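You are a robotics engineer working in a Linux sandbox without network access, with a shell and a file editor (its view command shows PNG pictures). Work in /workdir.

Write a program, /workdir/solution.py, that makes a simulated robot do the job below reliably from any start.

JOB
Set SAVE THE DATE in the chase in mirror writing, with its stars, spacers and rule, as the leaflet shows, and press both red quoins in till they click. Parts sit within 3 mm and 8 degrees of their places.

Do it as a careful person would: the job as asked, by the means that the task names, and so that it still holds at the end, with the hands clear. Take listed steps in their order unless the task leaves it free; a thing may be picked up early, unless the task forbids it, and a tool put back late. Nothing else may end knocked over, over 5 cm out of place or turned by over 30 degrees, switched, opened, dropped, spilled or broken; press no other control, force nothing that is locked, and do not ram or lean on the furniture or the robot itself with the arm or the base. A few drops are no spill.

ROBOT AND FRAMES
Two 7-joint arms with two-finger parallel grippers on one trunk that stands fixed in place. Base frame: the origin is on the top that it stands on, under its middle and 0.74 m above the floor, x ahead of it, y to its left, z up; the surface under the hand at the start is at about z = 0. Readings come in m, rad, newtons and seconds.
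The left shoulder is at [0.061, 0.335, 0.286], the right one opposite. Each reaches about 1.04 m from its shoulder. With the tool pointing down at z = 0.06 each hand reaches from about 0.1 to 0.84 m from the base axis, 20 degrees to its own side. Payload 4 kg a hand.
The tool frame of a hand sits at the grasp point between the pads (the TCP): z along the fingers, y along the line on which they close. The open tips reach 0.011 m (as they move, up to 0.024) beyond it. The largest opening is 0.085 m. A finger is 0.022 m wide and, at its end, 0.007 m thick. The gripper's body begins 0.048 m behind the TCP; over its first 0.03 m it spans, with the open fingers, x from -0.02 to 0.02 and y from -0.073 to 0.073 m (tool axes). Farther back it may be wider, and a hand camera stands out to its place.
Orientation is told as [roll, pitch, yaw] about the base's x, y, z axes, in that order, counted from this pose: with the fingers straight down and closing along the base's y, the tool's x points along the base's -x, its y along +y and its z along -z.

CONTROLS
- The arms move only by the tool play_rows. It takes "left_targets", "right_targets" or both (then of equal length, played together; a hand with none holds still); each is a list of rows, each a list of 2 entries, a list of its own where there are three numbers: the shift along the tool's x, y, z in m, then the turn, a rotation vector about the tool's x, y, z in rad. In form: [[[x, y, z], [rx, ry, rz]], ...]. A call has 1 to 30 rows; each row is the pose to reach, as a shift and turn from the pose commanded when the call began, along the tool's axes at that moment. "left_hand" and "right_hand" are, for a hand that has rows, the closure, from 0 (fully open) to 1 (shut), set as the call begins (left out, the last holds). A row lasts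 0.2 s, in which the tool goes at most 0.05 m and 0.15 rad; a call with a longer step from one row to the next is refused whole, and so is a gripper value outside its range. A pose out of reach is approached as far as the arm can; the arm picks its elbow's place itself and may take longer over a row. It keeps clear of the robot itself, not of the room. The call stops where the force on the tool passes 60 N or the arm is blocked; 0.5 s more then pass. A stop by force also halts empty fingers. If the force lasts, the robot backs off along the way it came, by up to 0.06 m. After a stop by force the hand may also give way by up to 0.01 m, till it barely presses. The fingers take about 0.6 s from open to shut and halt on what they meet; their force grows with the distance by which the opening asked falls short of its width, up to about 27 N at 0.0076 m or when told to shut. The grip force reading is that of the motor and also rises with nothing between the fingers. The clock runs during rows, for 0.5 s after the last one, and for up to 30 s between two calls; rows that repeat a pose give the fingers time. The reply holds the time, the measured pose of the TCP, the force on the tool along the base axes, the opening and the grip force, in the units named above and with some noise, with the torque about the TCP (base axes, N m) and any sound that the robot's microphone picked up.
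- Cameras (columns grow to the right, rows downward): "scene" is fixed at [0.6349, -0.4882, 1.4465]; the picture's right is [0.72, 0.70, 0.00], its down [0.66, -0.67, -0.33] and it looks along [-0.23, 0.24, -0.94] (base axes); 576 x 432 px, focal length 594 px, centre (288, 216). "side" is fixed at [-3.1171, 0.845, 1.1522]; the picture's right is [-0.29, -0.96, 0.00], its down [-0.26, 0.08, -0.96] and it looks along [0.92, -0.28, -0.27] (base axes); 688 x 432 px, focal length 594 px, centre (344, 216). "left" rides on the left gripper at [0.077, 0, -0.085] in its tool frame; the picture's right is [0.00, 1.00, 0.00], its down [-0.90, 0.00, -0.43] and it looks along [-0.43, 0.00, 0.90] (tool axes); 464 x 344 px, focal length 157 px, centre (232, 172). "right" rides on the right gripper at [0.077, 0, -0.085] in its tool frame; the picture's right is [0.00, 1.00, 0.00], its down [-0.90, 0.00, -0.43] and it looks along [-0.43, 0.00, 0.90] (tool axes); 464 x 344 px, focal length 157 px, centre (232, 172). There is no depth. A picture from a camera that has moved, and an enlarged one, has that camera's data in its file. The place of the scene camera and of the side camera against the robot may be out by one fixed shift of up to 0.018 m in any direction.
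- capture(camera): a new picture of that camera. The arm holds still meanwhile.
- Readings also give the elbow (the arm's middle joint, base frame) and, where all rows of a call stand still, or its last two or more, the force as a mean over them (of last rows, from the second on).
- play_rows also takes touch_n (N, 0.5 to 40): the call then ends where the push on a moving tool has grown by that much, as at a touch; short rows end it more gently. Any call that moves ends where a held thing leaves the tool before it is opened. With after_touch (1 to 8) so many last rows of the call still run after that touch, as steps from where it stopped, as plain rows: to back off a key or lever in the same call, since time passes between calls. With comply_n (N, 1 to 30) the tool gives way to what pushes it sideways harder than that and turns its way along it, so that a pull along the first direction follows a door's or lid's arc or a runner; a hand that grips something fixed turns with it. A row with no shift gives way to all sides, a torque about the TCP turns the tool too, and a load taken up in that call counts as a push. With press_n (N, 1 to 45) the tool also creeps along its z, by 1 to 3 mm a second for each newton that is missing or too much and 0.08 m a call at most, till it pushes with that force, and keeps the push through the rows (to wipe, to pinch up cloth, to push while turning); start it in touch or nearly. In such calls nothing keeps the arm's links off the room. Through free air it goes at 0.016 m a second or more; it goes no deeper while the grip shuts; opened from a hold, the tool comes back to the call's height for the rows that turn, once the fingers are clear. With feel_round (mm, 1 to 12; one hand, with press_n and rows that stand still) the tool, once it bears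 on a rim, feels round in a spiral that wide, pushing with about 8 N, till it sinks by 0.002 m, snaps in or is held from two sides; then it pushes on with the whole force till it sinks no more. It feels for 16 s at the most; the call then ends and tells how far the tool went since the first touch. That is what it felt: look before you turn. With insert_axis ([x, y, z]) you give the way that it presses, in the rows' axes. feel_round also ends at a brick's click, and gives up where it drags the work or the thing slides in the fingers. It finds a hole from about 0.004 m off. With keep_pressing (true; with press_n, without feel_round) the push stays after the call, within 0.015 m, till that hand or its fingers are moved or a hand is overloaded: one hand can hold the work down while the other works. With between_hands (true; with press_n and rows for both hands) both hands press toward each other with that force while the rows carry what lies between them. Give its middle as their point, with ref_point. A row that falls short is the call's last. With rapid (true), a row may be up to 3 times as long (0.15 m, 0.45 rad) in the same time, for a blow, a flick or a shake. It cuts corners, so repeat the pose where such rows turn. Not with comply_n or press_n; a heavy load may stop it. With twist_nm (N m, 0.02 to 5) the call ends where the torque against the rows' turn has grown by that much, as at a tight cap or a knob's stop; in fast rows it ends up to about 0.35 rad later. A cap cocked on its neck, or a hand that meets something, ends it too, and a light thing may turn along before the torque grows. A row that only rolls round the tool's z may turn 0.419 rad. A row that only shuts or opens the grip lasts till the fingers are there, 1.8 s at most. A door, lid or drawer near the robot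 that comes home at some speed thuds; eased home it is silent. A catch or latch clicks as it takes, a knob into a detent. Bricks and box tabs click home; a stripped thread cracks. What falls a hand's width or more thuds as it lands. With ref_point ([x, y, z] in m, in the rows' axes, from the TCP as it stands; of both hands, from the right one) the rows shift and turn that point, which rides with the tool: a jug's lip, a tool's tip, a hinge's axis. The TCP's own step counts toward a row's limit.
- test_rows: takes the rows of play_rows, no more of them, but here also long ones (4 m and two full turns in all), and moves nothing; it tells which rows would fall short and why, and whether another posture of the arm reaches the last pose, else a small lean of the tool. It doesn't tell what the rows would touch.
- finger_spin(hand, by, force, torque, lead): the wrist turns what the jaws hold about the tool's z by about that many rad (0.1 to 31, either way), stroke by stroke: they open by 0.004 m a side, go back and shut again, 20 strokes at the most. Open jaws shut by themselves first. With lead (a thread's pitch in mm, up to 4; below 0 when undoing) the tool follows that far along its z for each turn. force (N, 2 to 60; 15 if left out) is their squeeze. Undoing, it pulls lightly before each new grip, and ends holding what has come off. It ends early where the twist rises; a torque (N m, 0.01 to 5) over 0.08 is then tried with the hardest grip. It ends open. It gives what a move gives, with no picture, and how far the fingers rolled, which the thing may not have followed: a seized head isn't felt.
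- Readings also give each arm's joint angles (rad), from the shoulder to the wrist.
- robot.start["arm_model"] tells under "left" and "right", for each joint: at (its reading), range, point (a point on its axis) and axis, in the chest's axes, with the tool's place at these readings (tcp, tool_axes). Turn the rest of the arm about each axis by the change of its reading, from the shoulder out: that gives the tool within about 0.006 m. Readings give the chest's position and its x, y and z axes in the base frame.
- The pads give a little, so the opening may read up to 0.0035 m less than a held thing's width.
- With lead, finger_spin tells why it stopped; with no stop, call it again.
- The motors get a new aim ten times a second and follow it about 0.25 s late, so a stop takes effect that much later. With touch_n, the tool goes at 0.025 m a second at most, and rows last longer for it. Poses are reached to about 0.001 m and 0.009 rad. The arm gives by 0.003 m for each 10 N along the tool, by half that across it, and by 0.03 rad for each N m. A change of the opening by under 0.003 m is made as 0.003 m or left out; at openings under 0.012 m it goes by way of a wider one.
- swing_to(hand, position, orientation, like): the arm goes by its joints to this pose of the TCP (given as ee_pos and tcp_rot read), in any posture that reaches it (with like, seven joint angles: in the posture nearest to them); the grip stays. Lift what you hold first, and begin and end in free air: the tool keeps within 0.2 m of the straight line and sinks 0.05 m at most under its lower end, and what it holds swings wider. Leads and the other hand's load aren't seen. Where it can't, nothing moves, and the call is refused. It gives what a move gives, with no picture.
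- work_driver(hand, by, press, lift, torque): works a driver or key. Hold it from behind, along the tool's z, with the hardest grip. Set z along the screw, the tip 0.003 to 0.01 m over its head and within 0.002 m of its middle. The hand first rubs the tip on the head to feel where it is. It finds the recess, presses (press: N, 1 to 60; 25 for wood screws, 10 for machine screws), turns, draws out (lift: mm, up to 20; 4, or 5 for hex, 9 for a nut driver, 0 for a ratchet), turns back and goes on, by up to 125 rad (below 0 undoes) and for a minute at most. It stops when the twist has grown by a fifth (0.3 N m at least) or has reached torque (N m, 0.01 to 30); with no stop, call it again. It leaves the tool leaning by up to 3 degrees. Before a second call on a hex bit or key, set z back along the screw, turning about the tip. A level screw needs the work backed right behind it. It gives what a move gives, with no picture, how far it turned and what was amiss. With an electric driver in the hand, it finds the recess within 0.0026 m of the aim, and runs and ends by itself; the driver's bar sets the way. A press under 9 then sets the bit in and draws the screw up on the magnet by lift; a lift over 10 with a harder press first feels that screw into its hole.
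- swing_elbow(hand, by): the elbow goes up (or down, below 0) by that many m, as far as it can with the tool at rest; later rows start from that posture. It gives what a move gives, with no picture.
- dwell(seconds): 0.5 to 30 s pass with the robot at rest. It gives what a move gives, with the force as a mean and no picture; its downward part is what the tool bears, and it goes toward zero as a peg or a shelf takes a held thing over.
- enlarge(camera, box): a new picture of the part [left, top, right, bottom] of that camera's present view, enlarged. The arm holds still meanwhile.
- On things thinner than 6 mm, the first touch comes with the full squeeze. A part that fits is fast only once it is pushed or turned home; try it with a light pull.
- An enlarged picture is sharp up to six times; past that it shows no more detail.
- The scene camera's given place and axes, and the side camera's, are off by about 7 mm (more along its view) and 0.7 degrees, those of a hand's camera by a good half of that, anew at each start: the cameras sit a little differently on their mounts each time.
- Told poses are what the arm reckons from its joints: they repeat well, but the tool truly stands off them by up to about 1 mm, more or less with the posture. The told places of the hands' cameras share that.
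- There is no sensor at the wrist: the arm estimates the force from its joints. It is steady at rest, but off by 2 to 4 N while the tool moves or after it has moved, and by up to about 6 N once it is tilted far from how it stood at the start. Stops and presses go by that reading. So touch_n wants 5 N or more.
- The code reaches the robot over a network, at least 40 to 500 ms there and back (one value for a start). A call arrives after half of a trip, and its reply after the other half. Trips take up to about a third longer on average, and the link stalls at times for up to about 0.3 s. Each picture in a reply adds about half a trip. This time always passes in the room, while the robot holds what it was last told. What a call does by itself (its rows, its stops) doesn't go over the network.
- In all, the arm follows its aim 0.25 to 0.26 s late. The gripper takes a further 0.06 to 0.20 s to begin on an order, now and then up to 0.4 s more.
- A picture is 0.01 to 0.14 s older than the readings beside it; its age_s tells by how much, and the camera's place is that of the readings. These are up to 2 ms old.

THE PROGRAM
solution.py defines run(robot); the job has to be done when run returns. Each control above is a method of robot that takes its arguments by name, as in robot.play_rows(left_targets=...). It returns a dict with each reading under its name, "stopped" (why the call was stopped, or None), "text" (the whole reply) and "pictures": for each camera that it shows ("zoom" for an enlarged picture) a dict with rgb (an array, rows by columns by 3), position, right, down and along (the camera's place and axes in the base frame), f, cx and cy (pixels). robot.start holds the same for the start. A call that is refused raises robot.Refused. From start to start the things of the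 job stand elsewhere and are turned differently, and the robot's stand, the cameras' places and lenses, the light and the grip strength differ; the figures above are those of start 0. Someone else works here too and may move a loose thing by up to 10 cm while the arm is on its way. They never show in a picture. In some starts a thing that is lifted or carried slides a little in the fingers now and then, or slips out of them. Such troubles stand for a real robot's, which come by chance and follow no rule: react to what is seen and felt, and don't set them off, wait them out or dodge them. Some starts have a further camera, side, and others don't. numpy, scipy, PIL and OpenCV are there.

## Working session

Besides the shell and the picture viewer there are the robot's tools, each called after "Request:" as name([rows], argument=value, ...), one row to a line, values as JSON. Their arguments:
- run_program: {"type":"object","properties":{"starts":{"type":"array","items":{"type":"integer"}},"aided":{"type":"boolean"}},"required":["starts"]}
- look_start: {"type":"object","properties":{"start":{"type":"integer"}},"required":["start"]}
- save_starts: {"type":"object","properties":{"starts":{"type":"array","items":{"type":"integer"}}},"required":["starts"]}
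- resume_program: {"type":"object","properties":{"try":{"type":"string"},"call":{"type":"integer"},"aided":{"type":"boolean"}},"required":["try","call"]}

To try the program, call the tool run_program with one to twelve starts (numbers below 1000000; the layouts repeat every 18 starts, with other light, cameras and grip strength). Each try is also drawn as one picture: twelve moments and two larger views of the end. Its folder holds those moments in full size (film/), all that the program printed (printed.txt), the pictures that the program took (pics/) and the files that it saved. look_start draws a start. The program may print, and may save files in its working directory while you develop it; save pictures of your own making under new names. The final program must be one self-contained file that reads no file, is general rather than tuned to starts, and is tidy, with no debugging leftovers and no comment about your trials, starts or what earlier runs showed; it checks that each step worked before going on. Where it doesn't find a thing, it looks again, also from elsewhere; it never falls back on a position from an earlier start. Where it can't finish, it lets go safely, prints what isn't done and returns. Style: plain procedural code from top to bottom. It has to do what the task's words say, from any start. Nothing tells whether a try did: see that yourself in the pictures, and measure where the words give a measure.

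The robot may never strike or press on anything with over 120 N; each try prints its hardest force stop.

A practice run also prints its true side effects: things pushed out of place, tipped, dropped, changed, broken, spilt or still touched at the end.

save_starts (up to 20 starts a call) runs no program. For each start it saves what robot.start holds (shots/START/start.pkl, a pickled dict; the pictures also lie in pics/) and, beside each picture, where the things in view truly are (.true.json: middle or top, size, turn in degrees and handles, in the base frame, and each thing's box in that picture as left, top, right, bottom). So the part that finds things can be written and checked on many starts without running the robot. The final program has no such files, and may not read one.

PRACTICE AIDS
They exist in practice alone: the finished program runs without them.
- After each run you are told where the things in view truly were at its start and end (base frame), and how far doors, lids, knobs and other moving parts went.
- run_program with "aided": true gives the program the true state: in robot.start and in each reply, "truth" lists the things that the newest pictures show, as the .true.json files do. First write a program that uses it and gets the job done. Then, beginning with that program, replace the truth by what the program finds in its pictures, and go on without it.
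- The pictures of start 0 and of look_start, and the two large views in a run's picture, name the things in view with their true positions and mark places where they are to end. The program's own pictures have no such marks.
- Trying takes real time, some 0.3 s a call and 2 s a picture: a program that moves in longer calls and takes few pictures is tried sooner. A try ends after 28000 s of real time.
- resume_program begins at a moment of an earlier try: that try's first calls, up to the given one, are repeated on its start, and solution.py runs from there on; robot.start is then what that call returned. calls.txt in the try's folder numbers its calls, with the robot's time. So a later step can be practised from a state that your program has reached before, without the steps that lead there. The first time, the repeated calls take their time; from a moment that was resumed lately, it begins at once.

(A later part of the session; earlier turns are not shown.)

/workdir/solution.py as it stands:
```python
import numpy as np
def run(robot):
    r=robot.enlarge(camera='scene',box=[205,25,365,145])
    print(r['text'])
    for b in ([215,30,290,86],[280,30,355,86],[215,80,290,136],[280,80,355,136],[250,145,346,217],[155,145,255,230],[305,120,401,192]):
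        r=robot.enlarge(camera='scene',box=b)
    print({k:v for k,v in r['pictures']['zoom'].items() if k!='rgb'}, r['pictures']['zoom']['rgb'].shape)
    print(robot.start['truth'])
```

View /workdir/v/a.png

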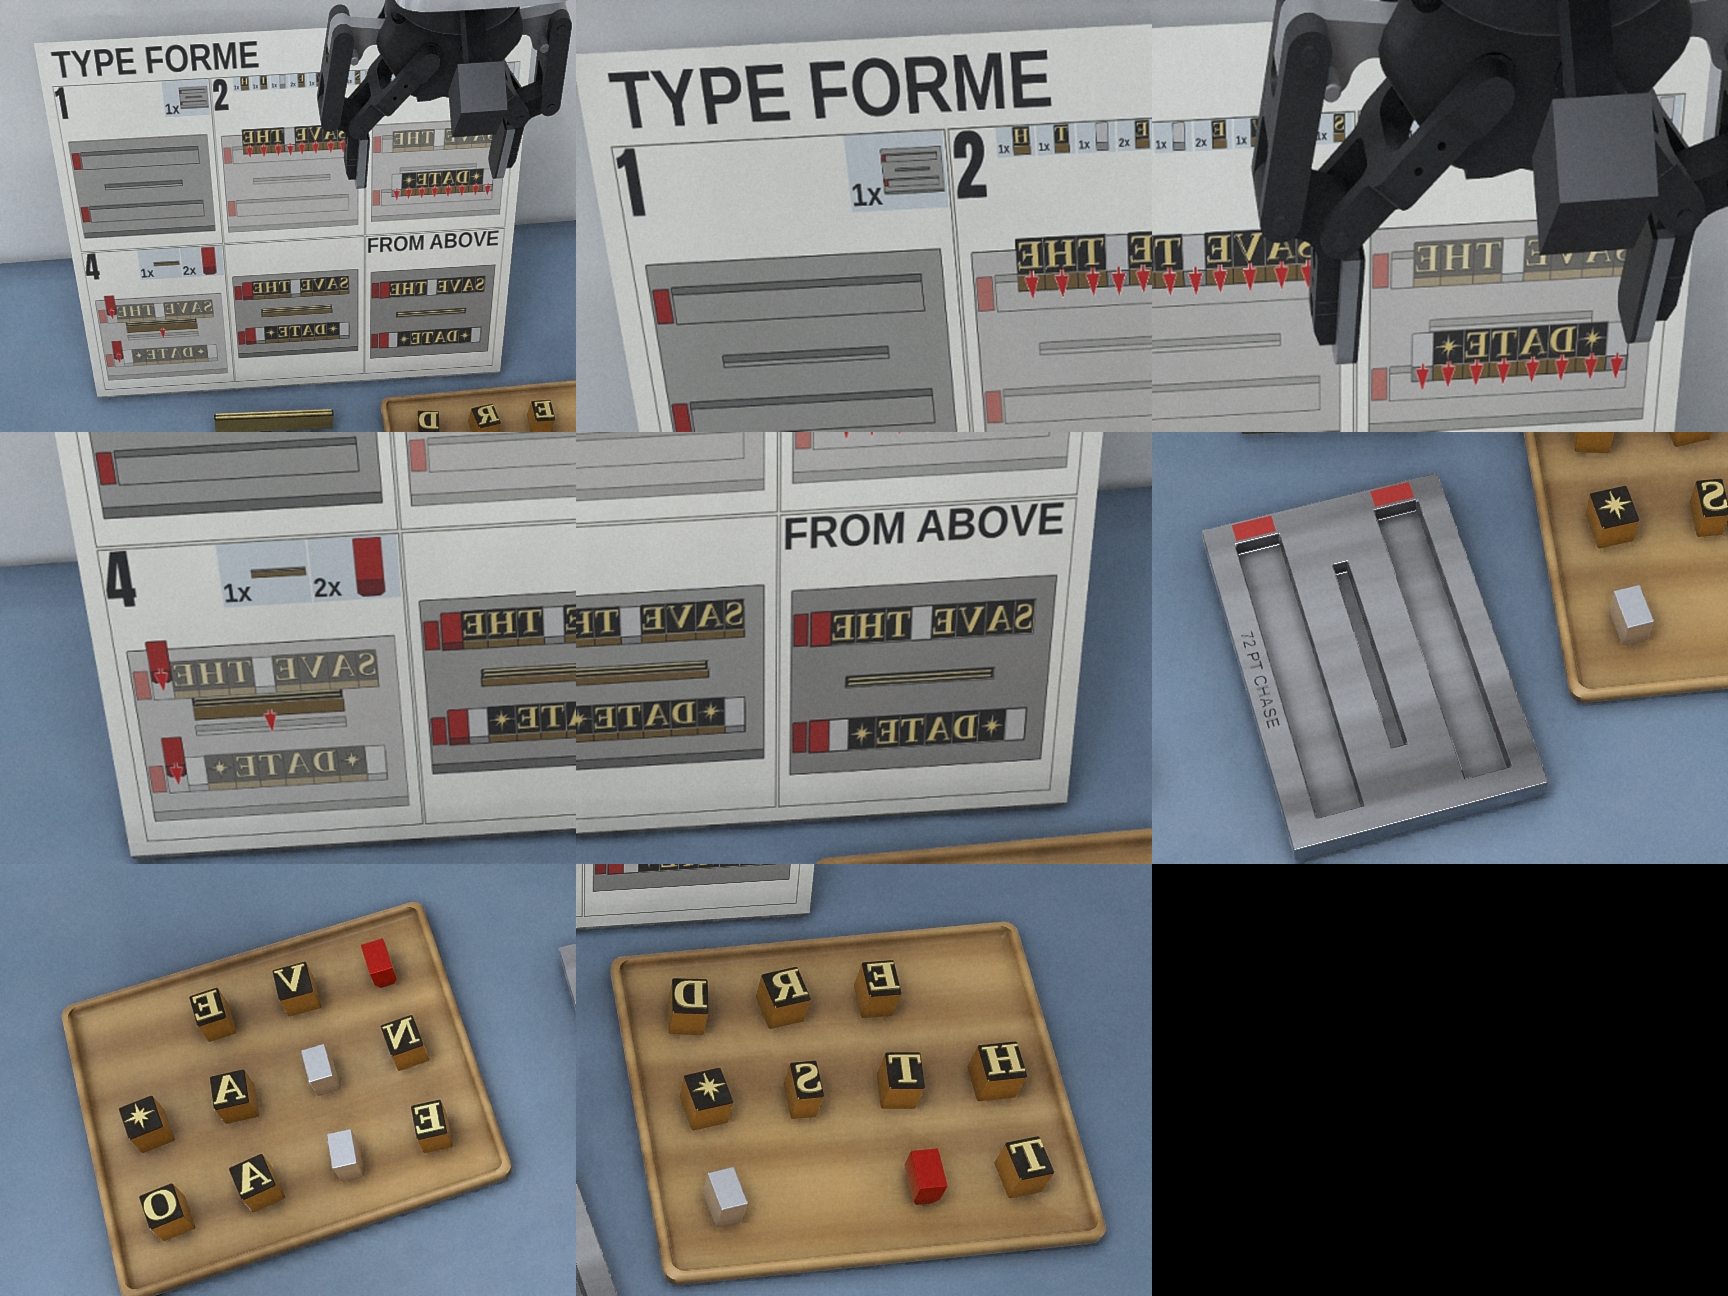

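View /workdir/runs/003_start1/film.png

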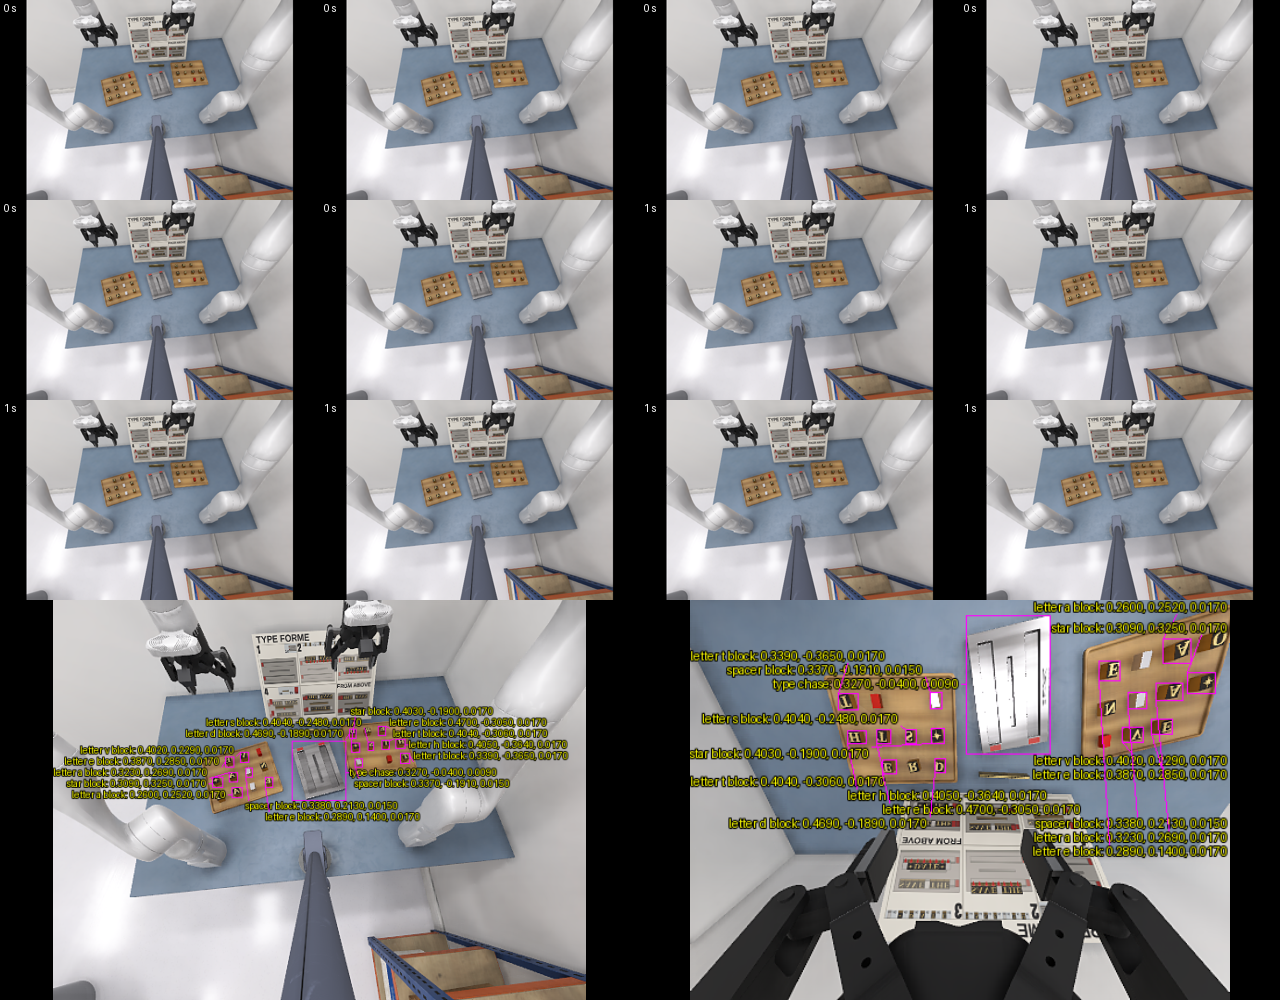

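```bash
cd /workdir; mkdir -p dev; cat > dev/base.py <<'E'
import numpy as np, pickle, time
from scipy.spatial.transform import Rotation as Rot
DOWN=np.diag([-1.,1.,-1.])
S={}
def rot_of(rpy): return Rot.from_euler('xyz',rpy).as_matrix()@DOWN
def note(r):
    for h in ('left','right'):
        if h+'_ee_pos' in r: S[h]=(np.array(r[h+'_ee_pos']),rot_of(r[h+'_tcp_rot']))
    S['last']=r
    return r
def move(robot,h,p,rpy,grip=None,step=0.04,turn=0.13,hold=1,**kw):
    while True:
        p0,R0=S[h]
        d=R0.T@(np.array(p)-p0); w=Rot.from_matrix(R0.T@rot_of(rpy)).as_rotvec()
        n=max(1,int(np.ceil(max(np.linalg.norm(d)/step,np.linalg.norm(w)/turn))))
        m=min(n,28)
        rows=[[list(d*(i+1)/n),list(w*(i+1)/n)] for i in range(m)]
        rows+=[rows[-1]]*hold
        a={h+'_targets':rows}
        if grip is not None: a[h+'_hand']=grip
        r=note(robot.play_rows(**a,**kw))
        if m==n or r['stopped']: return r
LOG=[]
def shot(robot,h,box=None,tag=''):
    r=robot.capture(camera=h) if box is None else robot.enlarge(camera=h,box=box)
    p=r['pictures'][h if box is None else 'zoom']
    LOG.append(dict(tag=tag,h=h,pic=p,pose=S.get(h),truth=r.get('truth')))
    return r
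def save(name='log.pkl'): pickle.dump(LOG,open(name,'wb'))
E
cat dev/base.py - > solution.py <<'E'
def run(robot):
    note(robot.start)
    import os; print(os.getcwd())
    r=move(robot,'left',[0.35,0.35,0.3],[0,0,0])
    print(r['text'], list(r), list(r['pictures']))
    r=move(robot,'right',[0.36,-0.04,0.15],[0,0,0])
    print(r['text'])
    r=shot(robot,'right'); print(r['text'],list(r))
    r=shot(robot,'right',[132,20,332,200]); print(r['text'], r['pictures']['zoom']['rgb'].shape)
    r=move(robot,'right',[0.36,-0.04,0.06],[0,0,0.19])
    shot(robot,'right')
    for b in ([132,0,332,150],[132,100,332,250],[150,150,227,207],[227,150,304,207]):
        r=shot(robot,'right',b); print(r['text'], r['pictures']['zoom']['rgb'].shape)
    r=move(robot,'right',[0.36,-0.27,0.12],[0,0,0])
    r=move(robot,'right',[0.36,-0.305,0.06],[0,0,0])
    shot(robot,'right')
    shot(robot,'right',[155,60,309,174])
    shot(robot,'right',[155,150,309,264])
    r=move(robot,'right',[0.36,-0.305,0.06],[0,0,0],grip=0.7,hold=4); print(r['text'])
    shot(robot,'right')
    shot(robot,'right',[155,150,309,264])
    r=move(robot,'right',[0.36,-0.305,0.06],[0,0,0],grip=1,hold=4); print(r['text'])
    shot(robot,'right',[155,150,309,264])
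    save()
E
cat > dev/mont.py <<'E'
import sys
from PIL import Image
out=sys.argv[1]; nc=int(sys.argv[2]); fs=sys.argv[3:]
ims=[Image.open(f) for f in fs]
w=max(i.width for i in ims); h=max(i.height for i in ims)
W=Image.new('RGB',(w*nc,h*((len(ims)+nc-1)//nc)))
for i,m in enumerate(ims): W.paste(m,(w*(i%nc),h*(i//nc)))
W.save(out)
E
```

```text
(no output)
```

Request:
run_program(starts=[1])

```text
start 1: the program ran to its end; ended at 14 s after 20 calls; force stops 0; side effects: none; picture: runs/004_start1/film.png
truly, at the start (base frame, m): type chase middle [0.327, -0.04, 0.009], turned -169.0 degrees; letter s block middle [0.404, -0.248, 0.017], turned -90.0 degrees; letter a block middle [0.26, 0.252, 0.017], turned -68.0 degrees; letter v block middle [0.402, 0.229, 0.017], turned -78.0 degrees; letter e block middle [0.387, 0.285, 0.017], turned -74.0 degrees; spacer block middle [0.337, -0.191, 0.015], turned -80.0 degrees; letter t block middle [0.404, -0.306, 0.017], turned -95.0 degrees; letter h block middle [0.405, -0.364, 0.017], turned -89.0 degrees; letter e block middle [0.47, -0.305, 0.017], turned -90.0 degrees; spacer block middle [0.338, 0.213, 0.015], turned -76.0 degrees; star block middle [0.309, 0.325, 0.017], turned -71.0 degrees; letter d block middle [0.469, -0.189, 0.017], turned -98.0 degrees; letter a block middle [0.323, 0.269, 0.017], turned -81.0 degrees; letter t block middle [0.339, -0.365, 0.017], turned -83.0 degrees; letter e block middle [0.289, 0.14, 0.017], turned -82.0 degrees; star block middle [0.403, -0.19, 0.017], turned -81.0 degrees
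truly, at the end (base frame, m): type chase middle [0.327, -0.04, 0.009], turned -169.0 degrees; letter s block middle [0.404, -0.248, 0.017], turned -90.0 degrees; letter a block middle [0.26, 0.252, 0.017], turned -68.0 degrees; letter v block middle [0.402, 0.229, 0.017], turned -78.0 degrees; letter e block middle [0.387, 0.285, 0.017], turned -74.0 degrees; spacer block middle [0.337, -0.191, 0.015], turned -80.0 degrees; letter t block middle [0.404, -0.306, 0.017], turned -95.0 degrees; letter h block middle [0.405, -0.364, 0.017], turned -89.0 degrees; letter e block middle [0.47, -0.305, 0.017], turned -90.0 degrees; spacer block middle [0.338, 0.213, 0.015], turned -76.0 degrees; star block middle [0.309, 0.325, 0.017], turned -71.0 degrees; letter d block middle [0.469, -0.189, 0.017], turned -98.0 degrees; letter a block middle [0.323, 0.269, 0.017], turned -81.0 degrees; letter t block middle [0.339, -0.365, 0.017], turned -83.0 degrees; letter e block middle [0.289, 0.14, 0.017], turned -82.0 degrees; star block middle [0.403, -0.19, 0.017], turned -81.0 degrees
ment: [0.24, 0.29, -0.17]
right_grip_width: 0.0851
right_finger_force: 0.0
right_joint angles: [0.323, 0.532, -0.639, 1.829, 0.394, 0.911, 2.0]
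right_elbow: [0.2621, -0.2699, 0.6499]
right joints allow a turn about the tool's z of: [6.283, -1.745]
chest position: [-0.0, 0.0001, 0.2858]
chest axes: [[1.0, 0.0, 0.0], [0.0, 1.0, 0.0], [0.0, 0.0, 1.0]]
head pan, tilt: [-0.106, 1.201]
taken ['stopped', 'text', 'taken', 'pictures']
1.91 times; it has an f, cx and cy of its own (344, 464, 3)
2.29 times; it has an f, cx and cy of its own (344, 464, 3)
2.29 times; it has an f, cx and cy of its own (344, 464, 3)
6.03 times; it has an f, cx and cy of its own (344, 464, 3)
6.03 times; it has an f, cx and cy of its own (344, 464, 3)
clock: 11.6
left_ee_pos: [0.3502, 0.3501, 0.3]
left_tcp_rot: [0.002, 0.0, 0.0]
left_wrist_force: [-0.1, -0.5, -0.2]
left_mean force: [-0.14, -0.58, -0.12]
left_moment: [0.03, -0.06, -0.07]
left_grip_width: 0.0851
left_finger_force: 0.1
left_joint angles: [-1.295, 0.565, -1.834, 1.878, 0.548, 1.45, 2.482]
left_elbow: [0.1069, 0.545, 0.6451]
right_ee_pos: [0.3608, -0.3046, 0.0602]
right_tcp_rot: [0.0, -0.002, 0.0]
right_wrist_force: [0.0, -1.1, -0.3]
right_mean force: [-0.07, -1.07, -0.19]
right_moment: [0.08, 0.15, -0.27]
right_grip_width: 0.0253
right_finger_force: 0.1
right_joint angles: [-0.312, 0.527, -0.52, 2.295, 0.614, 0.452, 2.428]
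right_elbow: [0.2569, -0.3999, 0.6509]
right joints allow a turn about the tool's z of: [6.283, -1.222]
chest position: [-0.0, 0.0001, 0.2858]
chest axes: [[1.0, 0.0, 0.0], [0.0, 1.0, 0.0], [0.0, 0.0, 1.0]]
head pan, tilt: [-0.106, 1.201]
clock: 13.3
left_ee_pos: [0.3502, 0.3501, 0.3]
left_tcp_rot: [0.002, 0.0, 0.0]
left_wrist_force: [-0.2, -0.5, -0.1]
left_mean force: [-0.14, -0.55, -0.1]
left_moment: [0.02, -0.07, -0.07]
left_grip_width: 0.0851
left_finger_force: 0.1
left_joint angles: [-1.295, 0.565, -1.834, 1.878, 0.548, 1.45, 2.482]
left_elbow: [0.1069, 0.545, 0.6451]
right_ee_pos: [0.3604, -0.3053, 0.0595]
right_tcp_rot: [0.0, -0.002, 0.0]
right_wrist_force: [-0.4, -1.7, -0.2]
right_mean force: [-0.4, -1.64, -0.27]
right_moment: [0.24, 0.01, -0.11]
right_grip_width: 0.0
right_finger_force: 29.6
right_joint angles: [-0.314, 0.529, -0.518, 2.297, 0.618, 0.449, 2.428]
right_elbow: [0.2569, -0.3999, 0.6509]
right joints allow a turn about the tool's z of: [6.283, -1.222]
chest position: [-0.0, 0.0001, 0.2858]
chest axes: [[1.0, 0.0, 0.0], [0.0, 1.0, 0.0], [0.0, 0.0, 1.0]]
head pan, tilt: [-0.106, 1.201]
```

```bash
cd /workdir; ls runs/004_start1 runs/004_start1/pics | grep -v json | tr '\n' ' '; head -24 runs/004_start1/printed.txt;  python3 dev/mont.py v/a.png 4 $(ls runs/004_start1/pics/*.png | grep -v 000_)
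```

```text
runs/004_start1: calls.txt film film.png log.pkl pics printed.txt solution.py  runs/004_start1/pics: 000_left.png 000_right.png 000_scene.png 000_side.png 003_right.png 004_zoom.png 007_right.png 008_zoom.png 009_zoom.png 010_zoom.png 011_zoom.png 014_right.png 015_zoom.png 016_zoom.png 019_right.png 020_zoom.png 022_zoom.png /workdir/runs/004_start1
clock: 1.7
left_ee_pos: [0.3498, 0.3505, 0.2999]
left_tcp_rot: [0.002, 0.0, 0.001]
left_wrist_force: [-0.1, -0.6, -0.2]
left_moment: [0.04, -0.09, -0.1]
left_grip_width: 0.0851
left_finger_force: 0.1
left_joint angles: [-1.299, 0.565, -1.836, 1.878, 0.548, 1.45, 2.482]
left_elbow: [0.1059, 0.5462, 0.6442]
right_ee_pos: [0.4366, -0.1434, 0.3435]
right_tcp_rot: [0.0, 0.0, 0.002]
right_wrist_force: [0.0, -0.3, -0.4]
right_moment: [0.01, 0.03, -0.09]
right_grip_width: 0.0851
right_finger_force: 0.1
right_joint angles: [-0.03, 0.333, -0.696, 1.419, 0.213, 1.466, 2.48]
right_elbow: [0.1939, -0.3411, 0.6852]
left joints allow a turn about the tool's z of: [1.222, -6.283]
chest position: [-0.0, 0.0001, 0.2858]
chest axes: [[1.0, 0.0001, 0.0], [-0.0001, 1.0, 0.0], [0.0, 0.0, 1.0]]
head pan, tilt: [-0.106, 1.201] ['stopped', 'text', 'clock', 'left_ee_pos', 'left_tcp_rot', 'left_wrist_force', 'left_moment', 'left_grip_width', 'left_finger_force', 'left_joint angles', 'left_elbow', 'right_ee_pos', 'right_tcp_rot', 'right_wrist_force', 'right_moment', 'right_grip_width', 'right_finger_force', 'right_joint angles', 'right_elbow', "left joints allow a turn about the tool's z of", 'chest position', 'chest axes', 'head pan, tilt', 'pictures'] []
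clock: 3.7
left_ee_pos: [0.3502, 0.3502, 0.3]
```

View /workdir/v/a.png

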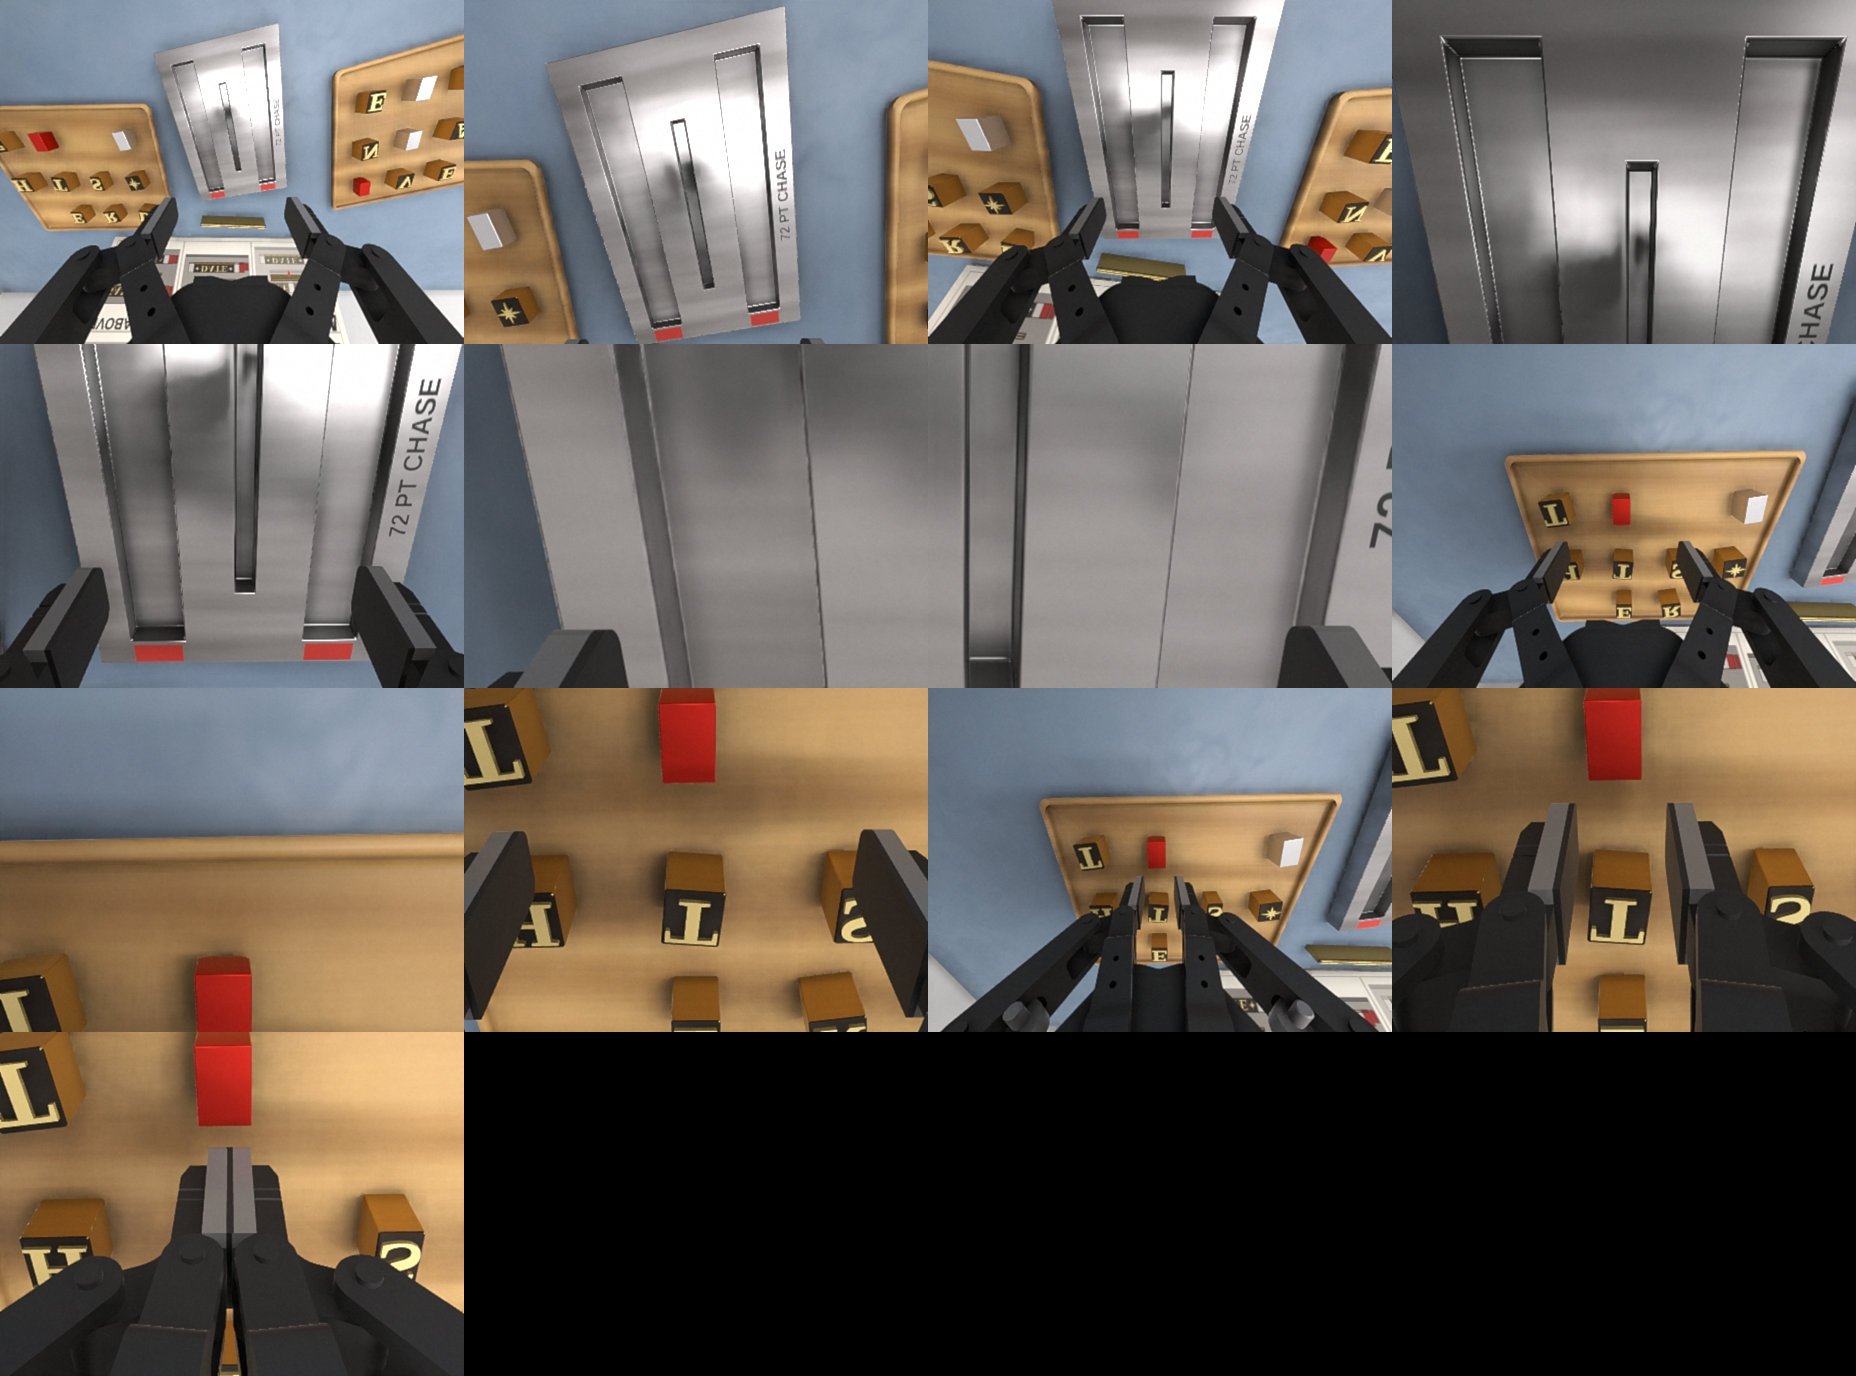

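```bash
cd /workdir; cat >> dev/base.py <<'E'
CAM=np.array([0.077,0,-0.085])
def proj(pic,P):
    d=np.atleast_2d(P)-pic['position']; z=d@pic['along']
    return np.stack([pic['cx']+pic['f']*(d@pic['right'])/z, pic['cy']+pic['f']*(d@pic['down'])/z],-1)
def zoom_at(robot,h,P,k,tag=''):
    p,R=S[h]; c=p+R@CAM
    pic=dict(position=c,right=R@[0,1,0],down=R@[-0.902,0,-0.431],along=R@[-0.431,0,0.902],f=157.4,cx=232,cy=172)
    u,v=proj(pic,np.array(P))[0]; w,hh=464/k,344/k
    l=int(np.clip(u-w/2,0,464-w)); t=int(np.clip(v-hh/2,0,344-hh))
    return shot(robot,h,[l,t,l+int(round(w)),t+int(round(hh))],tag)
def look(robot,h,P,rpy,dist,ang=0.0,k=2,tag=''):
    "camera at dist from P; ang = angle of the ray from tool z toward the TCP"
    R=rot_of(rpy); ray=R@np.array([-np.sin(ang),0,np.cos(ang)])
    p=np.array(P)-ray*dist-R@CAM
    r=move(robot,h,p,rpy,hold=2)
    if r['stopped']: print('STOP',r['stopped'])
    return zoom_at(robot,h,P,k,tag)
E
cat dev/base.py - > solution.py <<'E'
def run(robot):
    note(robot.start)
    move(robot,'left',[0.30,0.45,0.3],[0,0,0])
    h='right'
    T=[0.40,-0.28,0.028]
    for rpy,d,a in [([0,0,0],.2,.1),([0,0,0],.15,.3),([0,0,-.8],.2,0),([0,0,-1.57],.2,.1),([0,0,-1.57],.15,-.2),([0,0,-1.57],.15,.3),([0.3,0,-1.57],.2,.1),([-0.3,0,-1.57],.2,.1),([0,-0.3,-1.57],.2,.1),([0,0,-2.3],.2,0.1),([0,0,-2.9],.2,0),([0,0,-1.57],.25,.2)]:
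        look(robot,h,T,rpy,d,a,2,'tray')
        shot(robot,h,None,'trayfull')
    for n,P in dict(S=[0.404,-0.248],T=[0.404,-0.306],H=[0.405,-0.364],E=[0.47,-0.305],R=[0.47,-0.247],D=[0.469,-0.189],star=[0.403,-0.19],sp=[0.337,-0.191],Q=[0.338,-0.307]).items():
        look(robot,h,P+[0.028],[0,0,-1.57],0.125,0,6,n)
    for yaw in (-1.57,0):
      for n,P in dict(Q=[0.338,-0.307],sp=[0.337,-0.191],T=[0.404,-0.306]).items():
        look(robot,h,P+[0.02],[0,0,yaw],0.17,0.7,6,n+'side')
    move(robot,h,[0.33,-0.1,0.12],[0,0,0])
    C=np.array([0.327,-0.04,0.018]); ex=np.array([np.cos(np.radians(-169)),np.sin(np.radians(-169)),0]); ey=np.array([-ex[1],ex[0],0])
    for yaw in (0.19,0.19-1.57,0.19-3.14):
        look(robot,h,C,[0,0,yaw],0.17,0.1,1.6,'chase')
        for a in (-.085,.085):
            for b in (-.04,.04): zoom_at(robot,h,C+a*ex+b*ey,6,'corner')
        for a in (-.05,.05): zoom_at(robot,h,C+a*ex,6,'slot')
    move(robot,h,[0.35,-0.1,0.12],[0,0,-1.57])
    for yaw,a in ((-1.57,0),(-1.57,0.5),(0,0),(0,0.5)):
        look(robot,h,[0.50,-0.03,0.02],[0,0,yaw],0.16,a,3,'rule')
    move(robot,h,[0.33,-0.25,0.15],[0,0,0])
    for g in (0,0.3,0.5,0.7,0.85,1):
        r=move(robot,h,[0.3,-0.55,0.15],[0,0,0],grip=g,hold=4); print(g,r['right_grip_width'])
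        shot(robot,h,[140,150,324,286],'grip%g'%g)
    save()
E
```

```text
(no output)
```

Request:
run_program(starts=[1])

```text
start 1: the program ran to its end; ended at 95 s after 114 calls; force stops 0; side effects: none; picture: runs/005_start1/film.png
truly, at the start (base frame, m): type chase middle [0.327, -0.04, 0.009], turned -169.0 degrees; letter s block middle [0.404, -0.248, 0.017], turned -90.0 degrees; letter a block middle [0.26, 0.252, 0.017], turned -68.0 degrees; letter v block middle [0.402, 0.229, 0.017], turned -78.0 degrees; letter e block middle [0.387, 0.285, 0.017], turned -74.0 degrees; spacer block middle [0.337, -0.191, 0.015], turned -80.0 degrees; letter t block middle [0.404, -0.306, 0.017], turned -95.0 degrees; letter h block middle [0.405, -0.364, 0.017], turned -89.0 degrees; letter e block middle [0.47, -0.305, 0.017], turned -90.0 degrees; spacer block middle [0.338, 0.213, 0.015], turned -76.0 degrees; star block middle [0.309, 0.325, 0.017], turned -71.0 degrees; letter d block middle [0.469, -0.189, 0.017], turned -98.0 degrees; letter a block middle [0.323, 0.269, 0.017], turned -81.0 degrees; letter t block middle [0.339, -0.365, 0.017], turned -83.0 degrees; letter e block middle [0.289, 0.14, 0.017], turned -82.0 degrees; star block middle [0.403, -0.19, 0.017], turned -81.0 degrees
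truly, at the end (base frame, m): type chase middle [0.327, -0.04, 0.009], turned -169.0 degrees; letter s block middle [0.404, -0.248, 0.017], turned -90.0 degrees; letter a block middle [0.26, 0.252, 0.017], turned -68.0 degrees; letter v block middle [0.402, 0.229, 0.017], turned -78.0 degrees; letter e block middle [0.387, 0.285, 0.017], turned -74.0 degrees; spacer block middle [0.337, -0.191, 0.015], turned -80.0 degrees; letter t block middle [0.404, -0.306, 0.017], turned -95.0 degrees; letter h block middle [0.405, -0.364, 0.017], turned -89.0 degrees; letter e block middle [0.47, -0.305, 0.017], turned -90.0 degrees; spacer block middle [0.338, 0.213, 0.015], turned -76.0 degrees; star block middle [0.309, 0.325, 0.017], turned -71.0 degrees; letter d block middle [0.469, -0.189, 0.017], turned -98.0 degrees; letter a block middle [0.323, 0.269, 0.017], turned -81.0 degrees; letter t block middle [0.339, -0.365, 0.017], turned -83.0 degrees; letter e block middle [0.289, 0.14, 0.017], turned -82.0 degrees; star block middle [0.403, -0.19, 0.017], turned -81.0 degrees
0 0.0851
0.3 0.0592
0.5 0.0419
0.7 0.0253
0.85 0.0131
1 0.0
```

```bash
cd /workdir; cat > dev/ml.py <<'E'
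import sys,pickle,re,cv2,numpy as np
L=pickle.load(open(sys.argv[1],'rb')); pat=sys.argv[2]; nc=int(sys.argv[3]); sc=float(sys.argv[4]) if len(sys.argv)>4 else 1
ims=[]
for i,e in enumerate(L):
    if re.fullmatch(pat,e['tag']) or re.fullmatch(pat,str(i)):
        m=cv2.resize(np.ascontiguousarray(e['pic']['rgb'][...,::-1]),None,fx=sc,fy=sc,interpolation=cv2.INTER_AREA if sc<1 else cv2.INTER_CUBIC)
        cv2.putText(m,f"{i} {e['tag']}",(3,14),0,0.5,(0,255,0),1); ims.append(m)
h=max(m.shape[0] for m in ims); w=max(m.shape[1] for m in ims)
W=np.zeros((h*((len(ims)+nc-1)//nc),w*nc,3),np.uint8)
for i,m in enumerate(ims): W[h*(i//nc):h*(i//nc)+m.shape[0],w*(i%nc):w*(i%nc)+m.shape[1]]=m
cv2.imwrite(sys.argv[5] if len(sys.argv)>5 else 'v/a.png',W)
E
python3 dev/ml.py runs/005_start1/log.pkl 'Q|S|sp|star|.*side|rule|grip0.5|grip0.85' 4; python3 dev/ml.py runs/005_start1/log.pkl '4[0-9]|5[0-5]' 4 1 v/b.png
```

```text
(no output)
```

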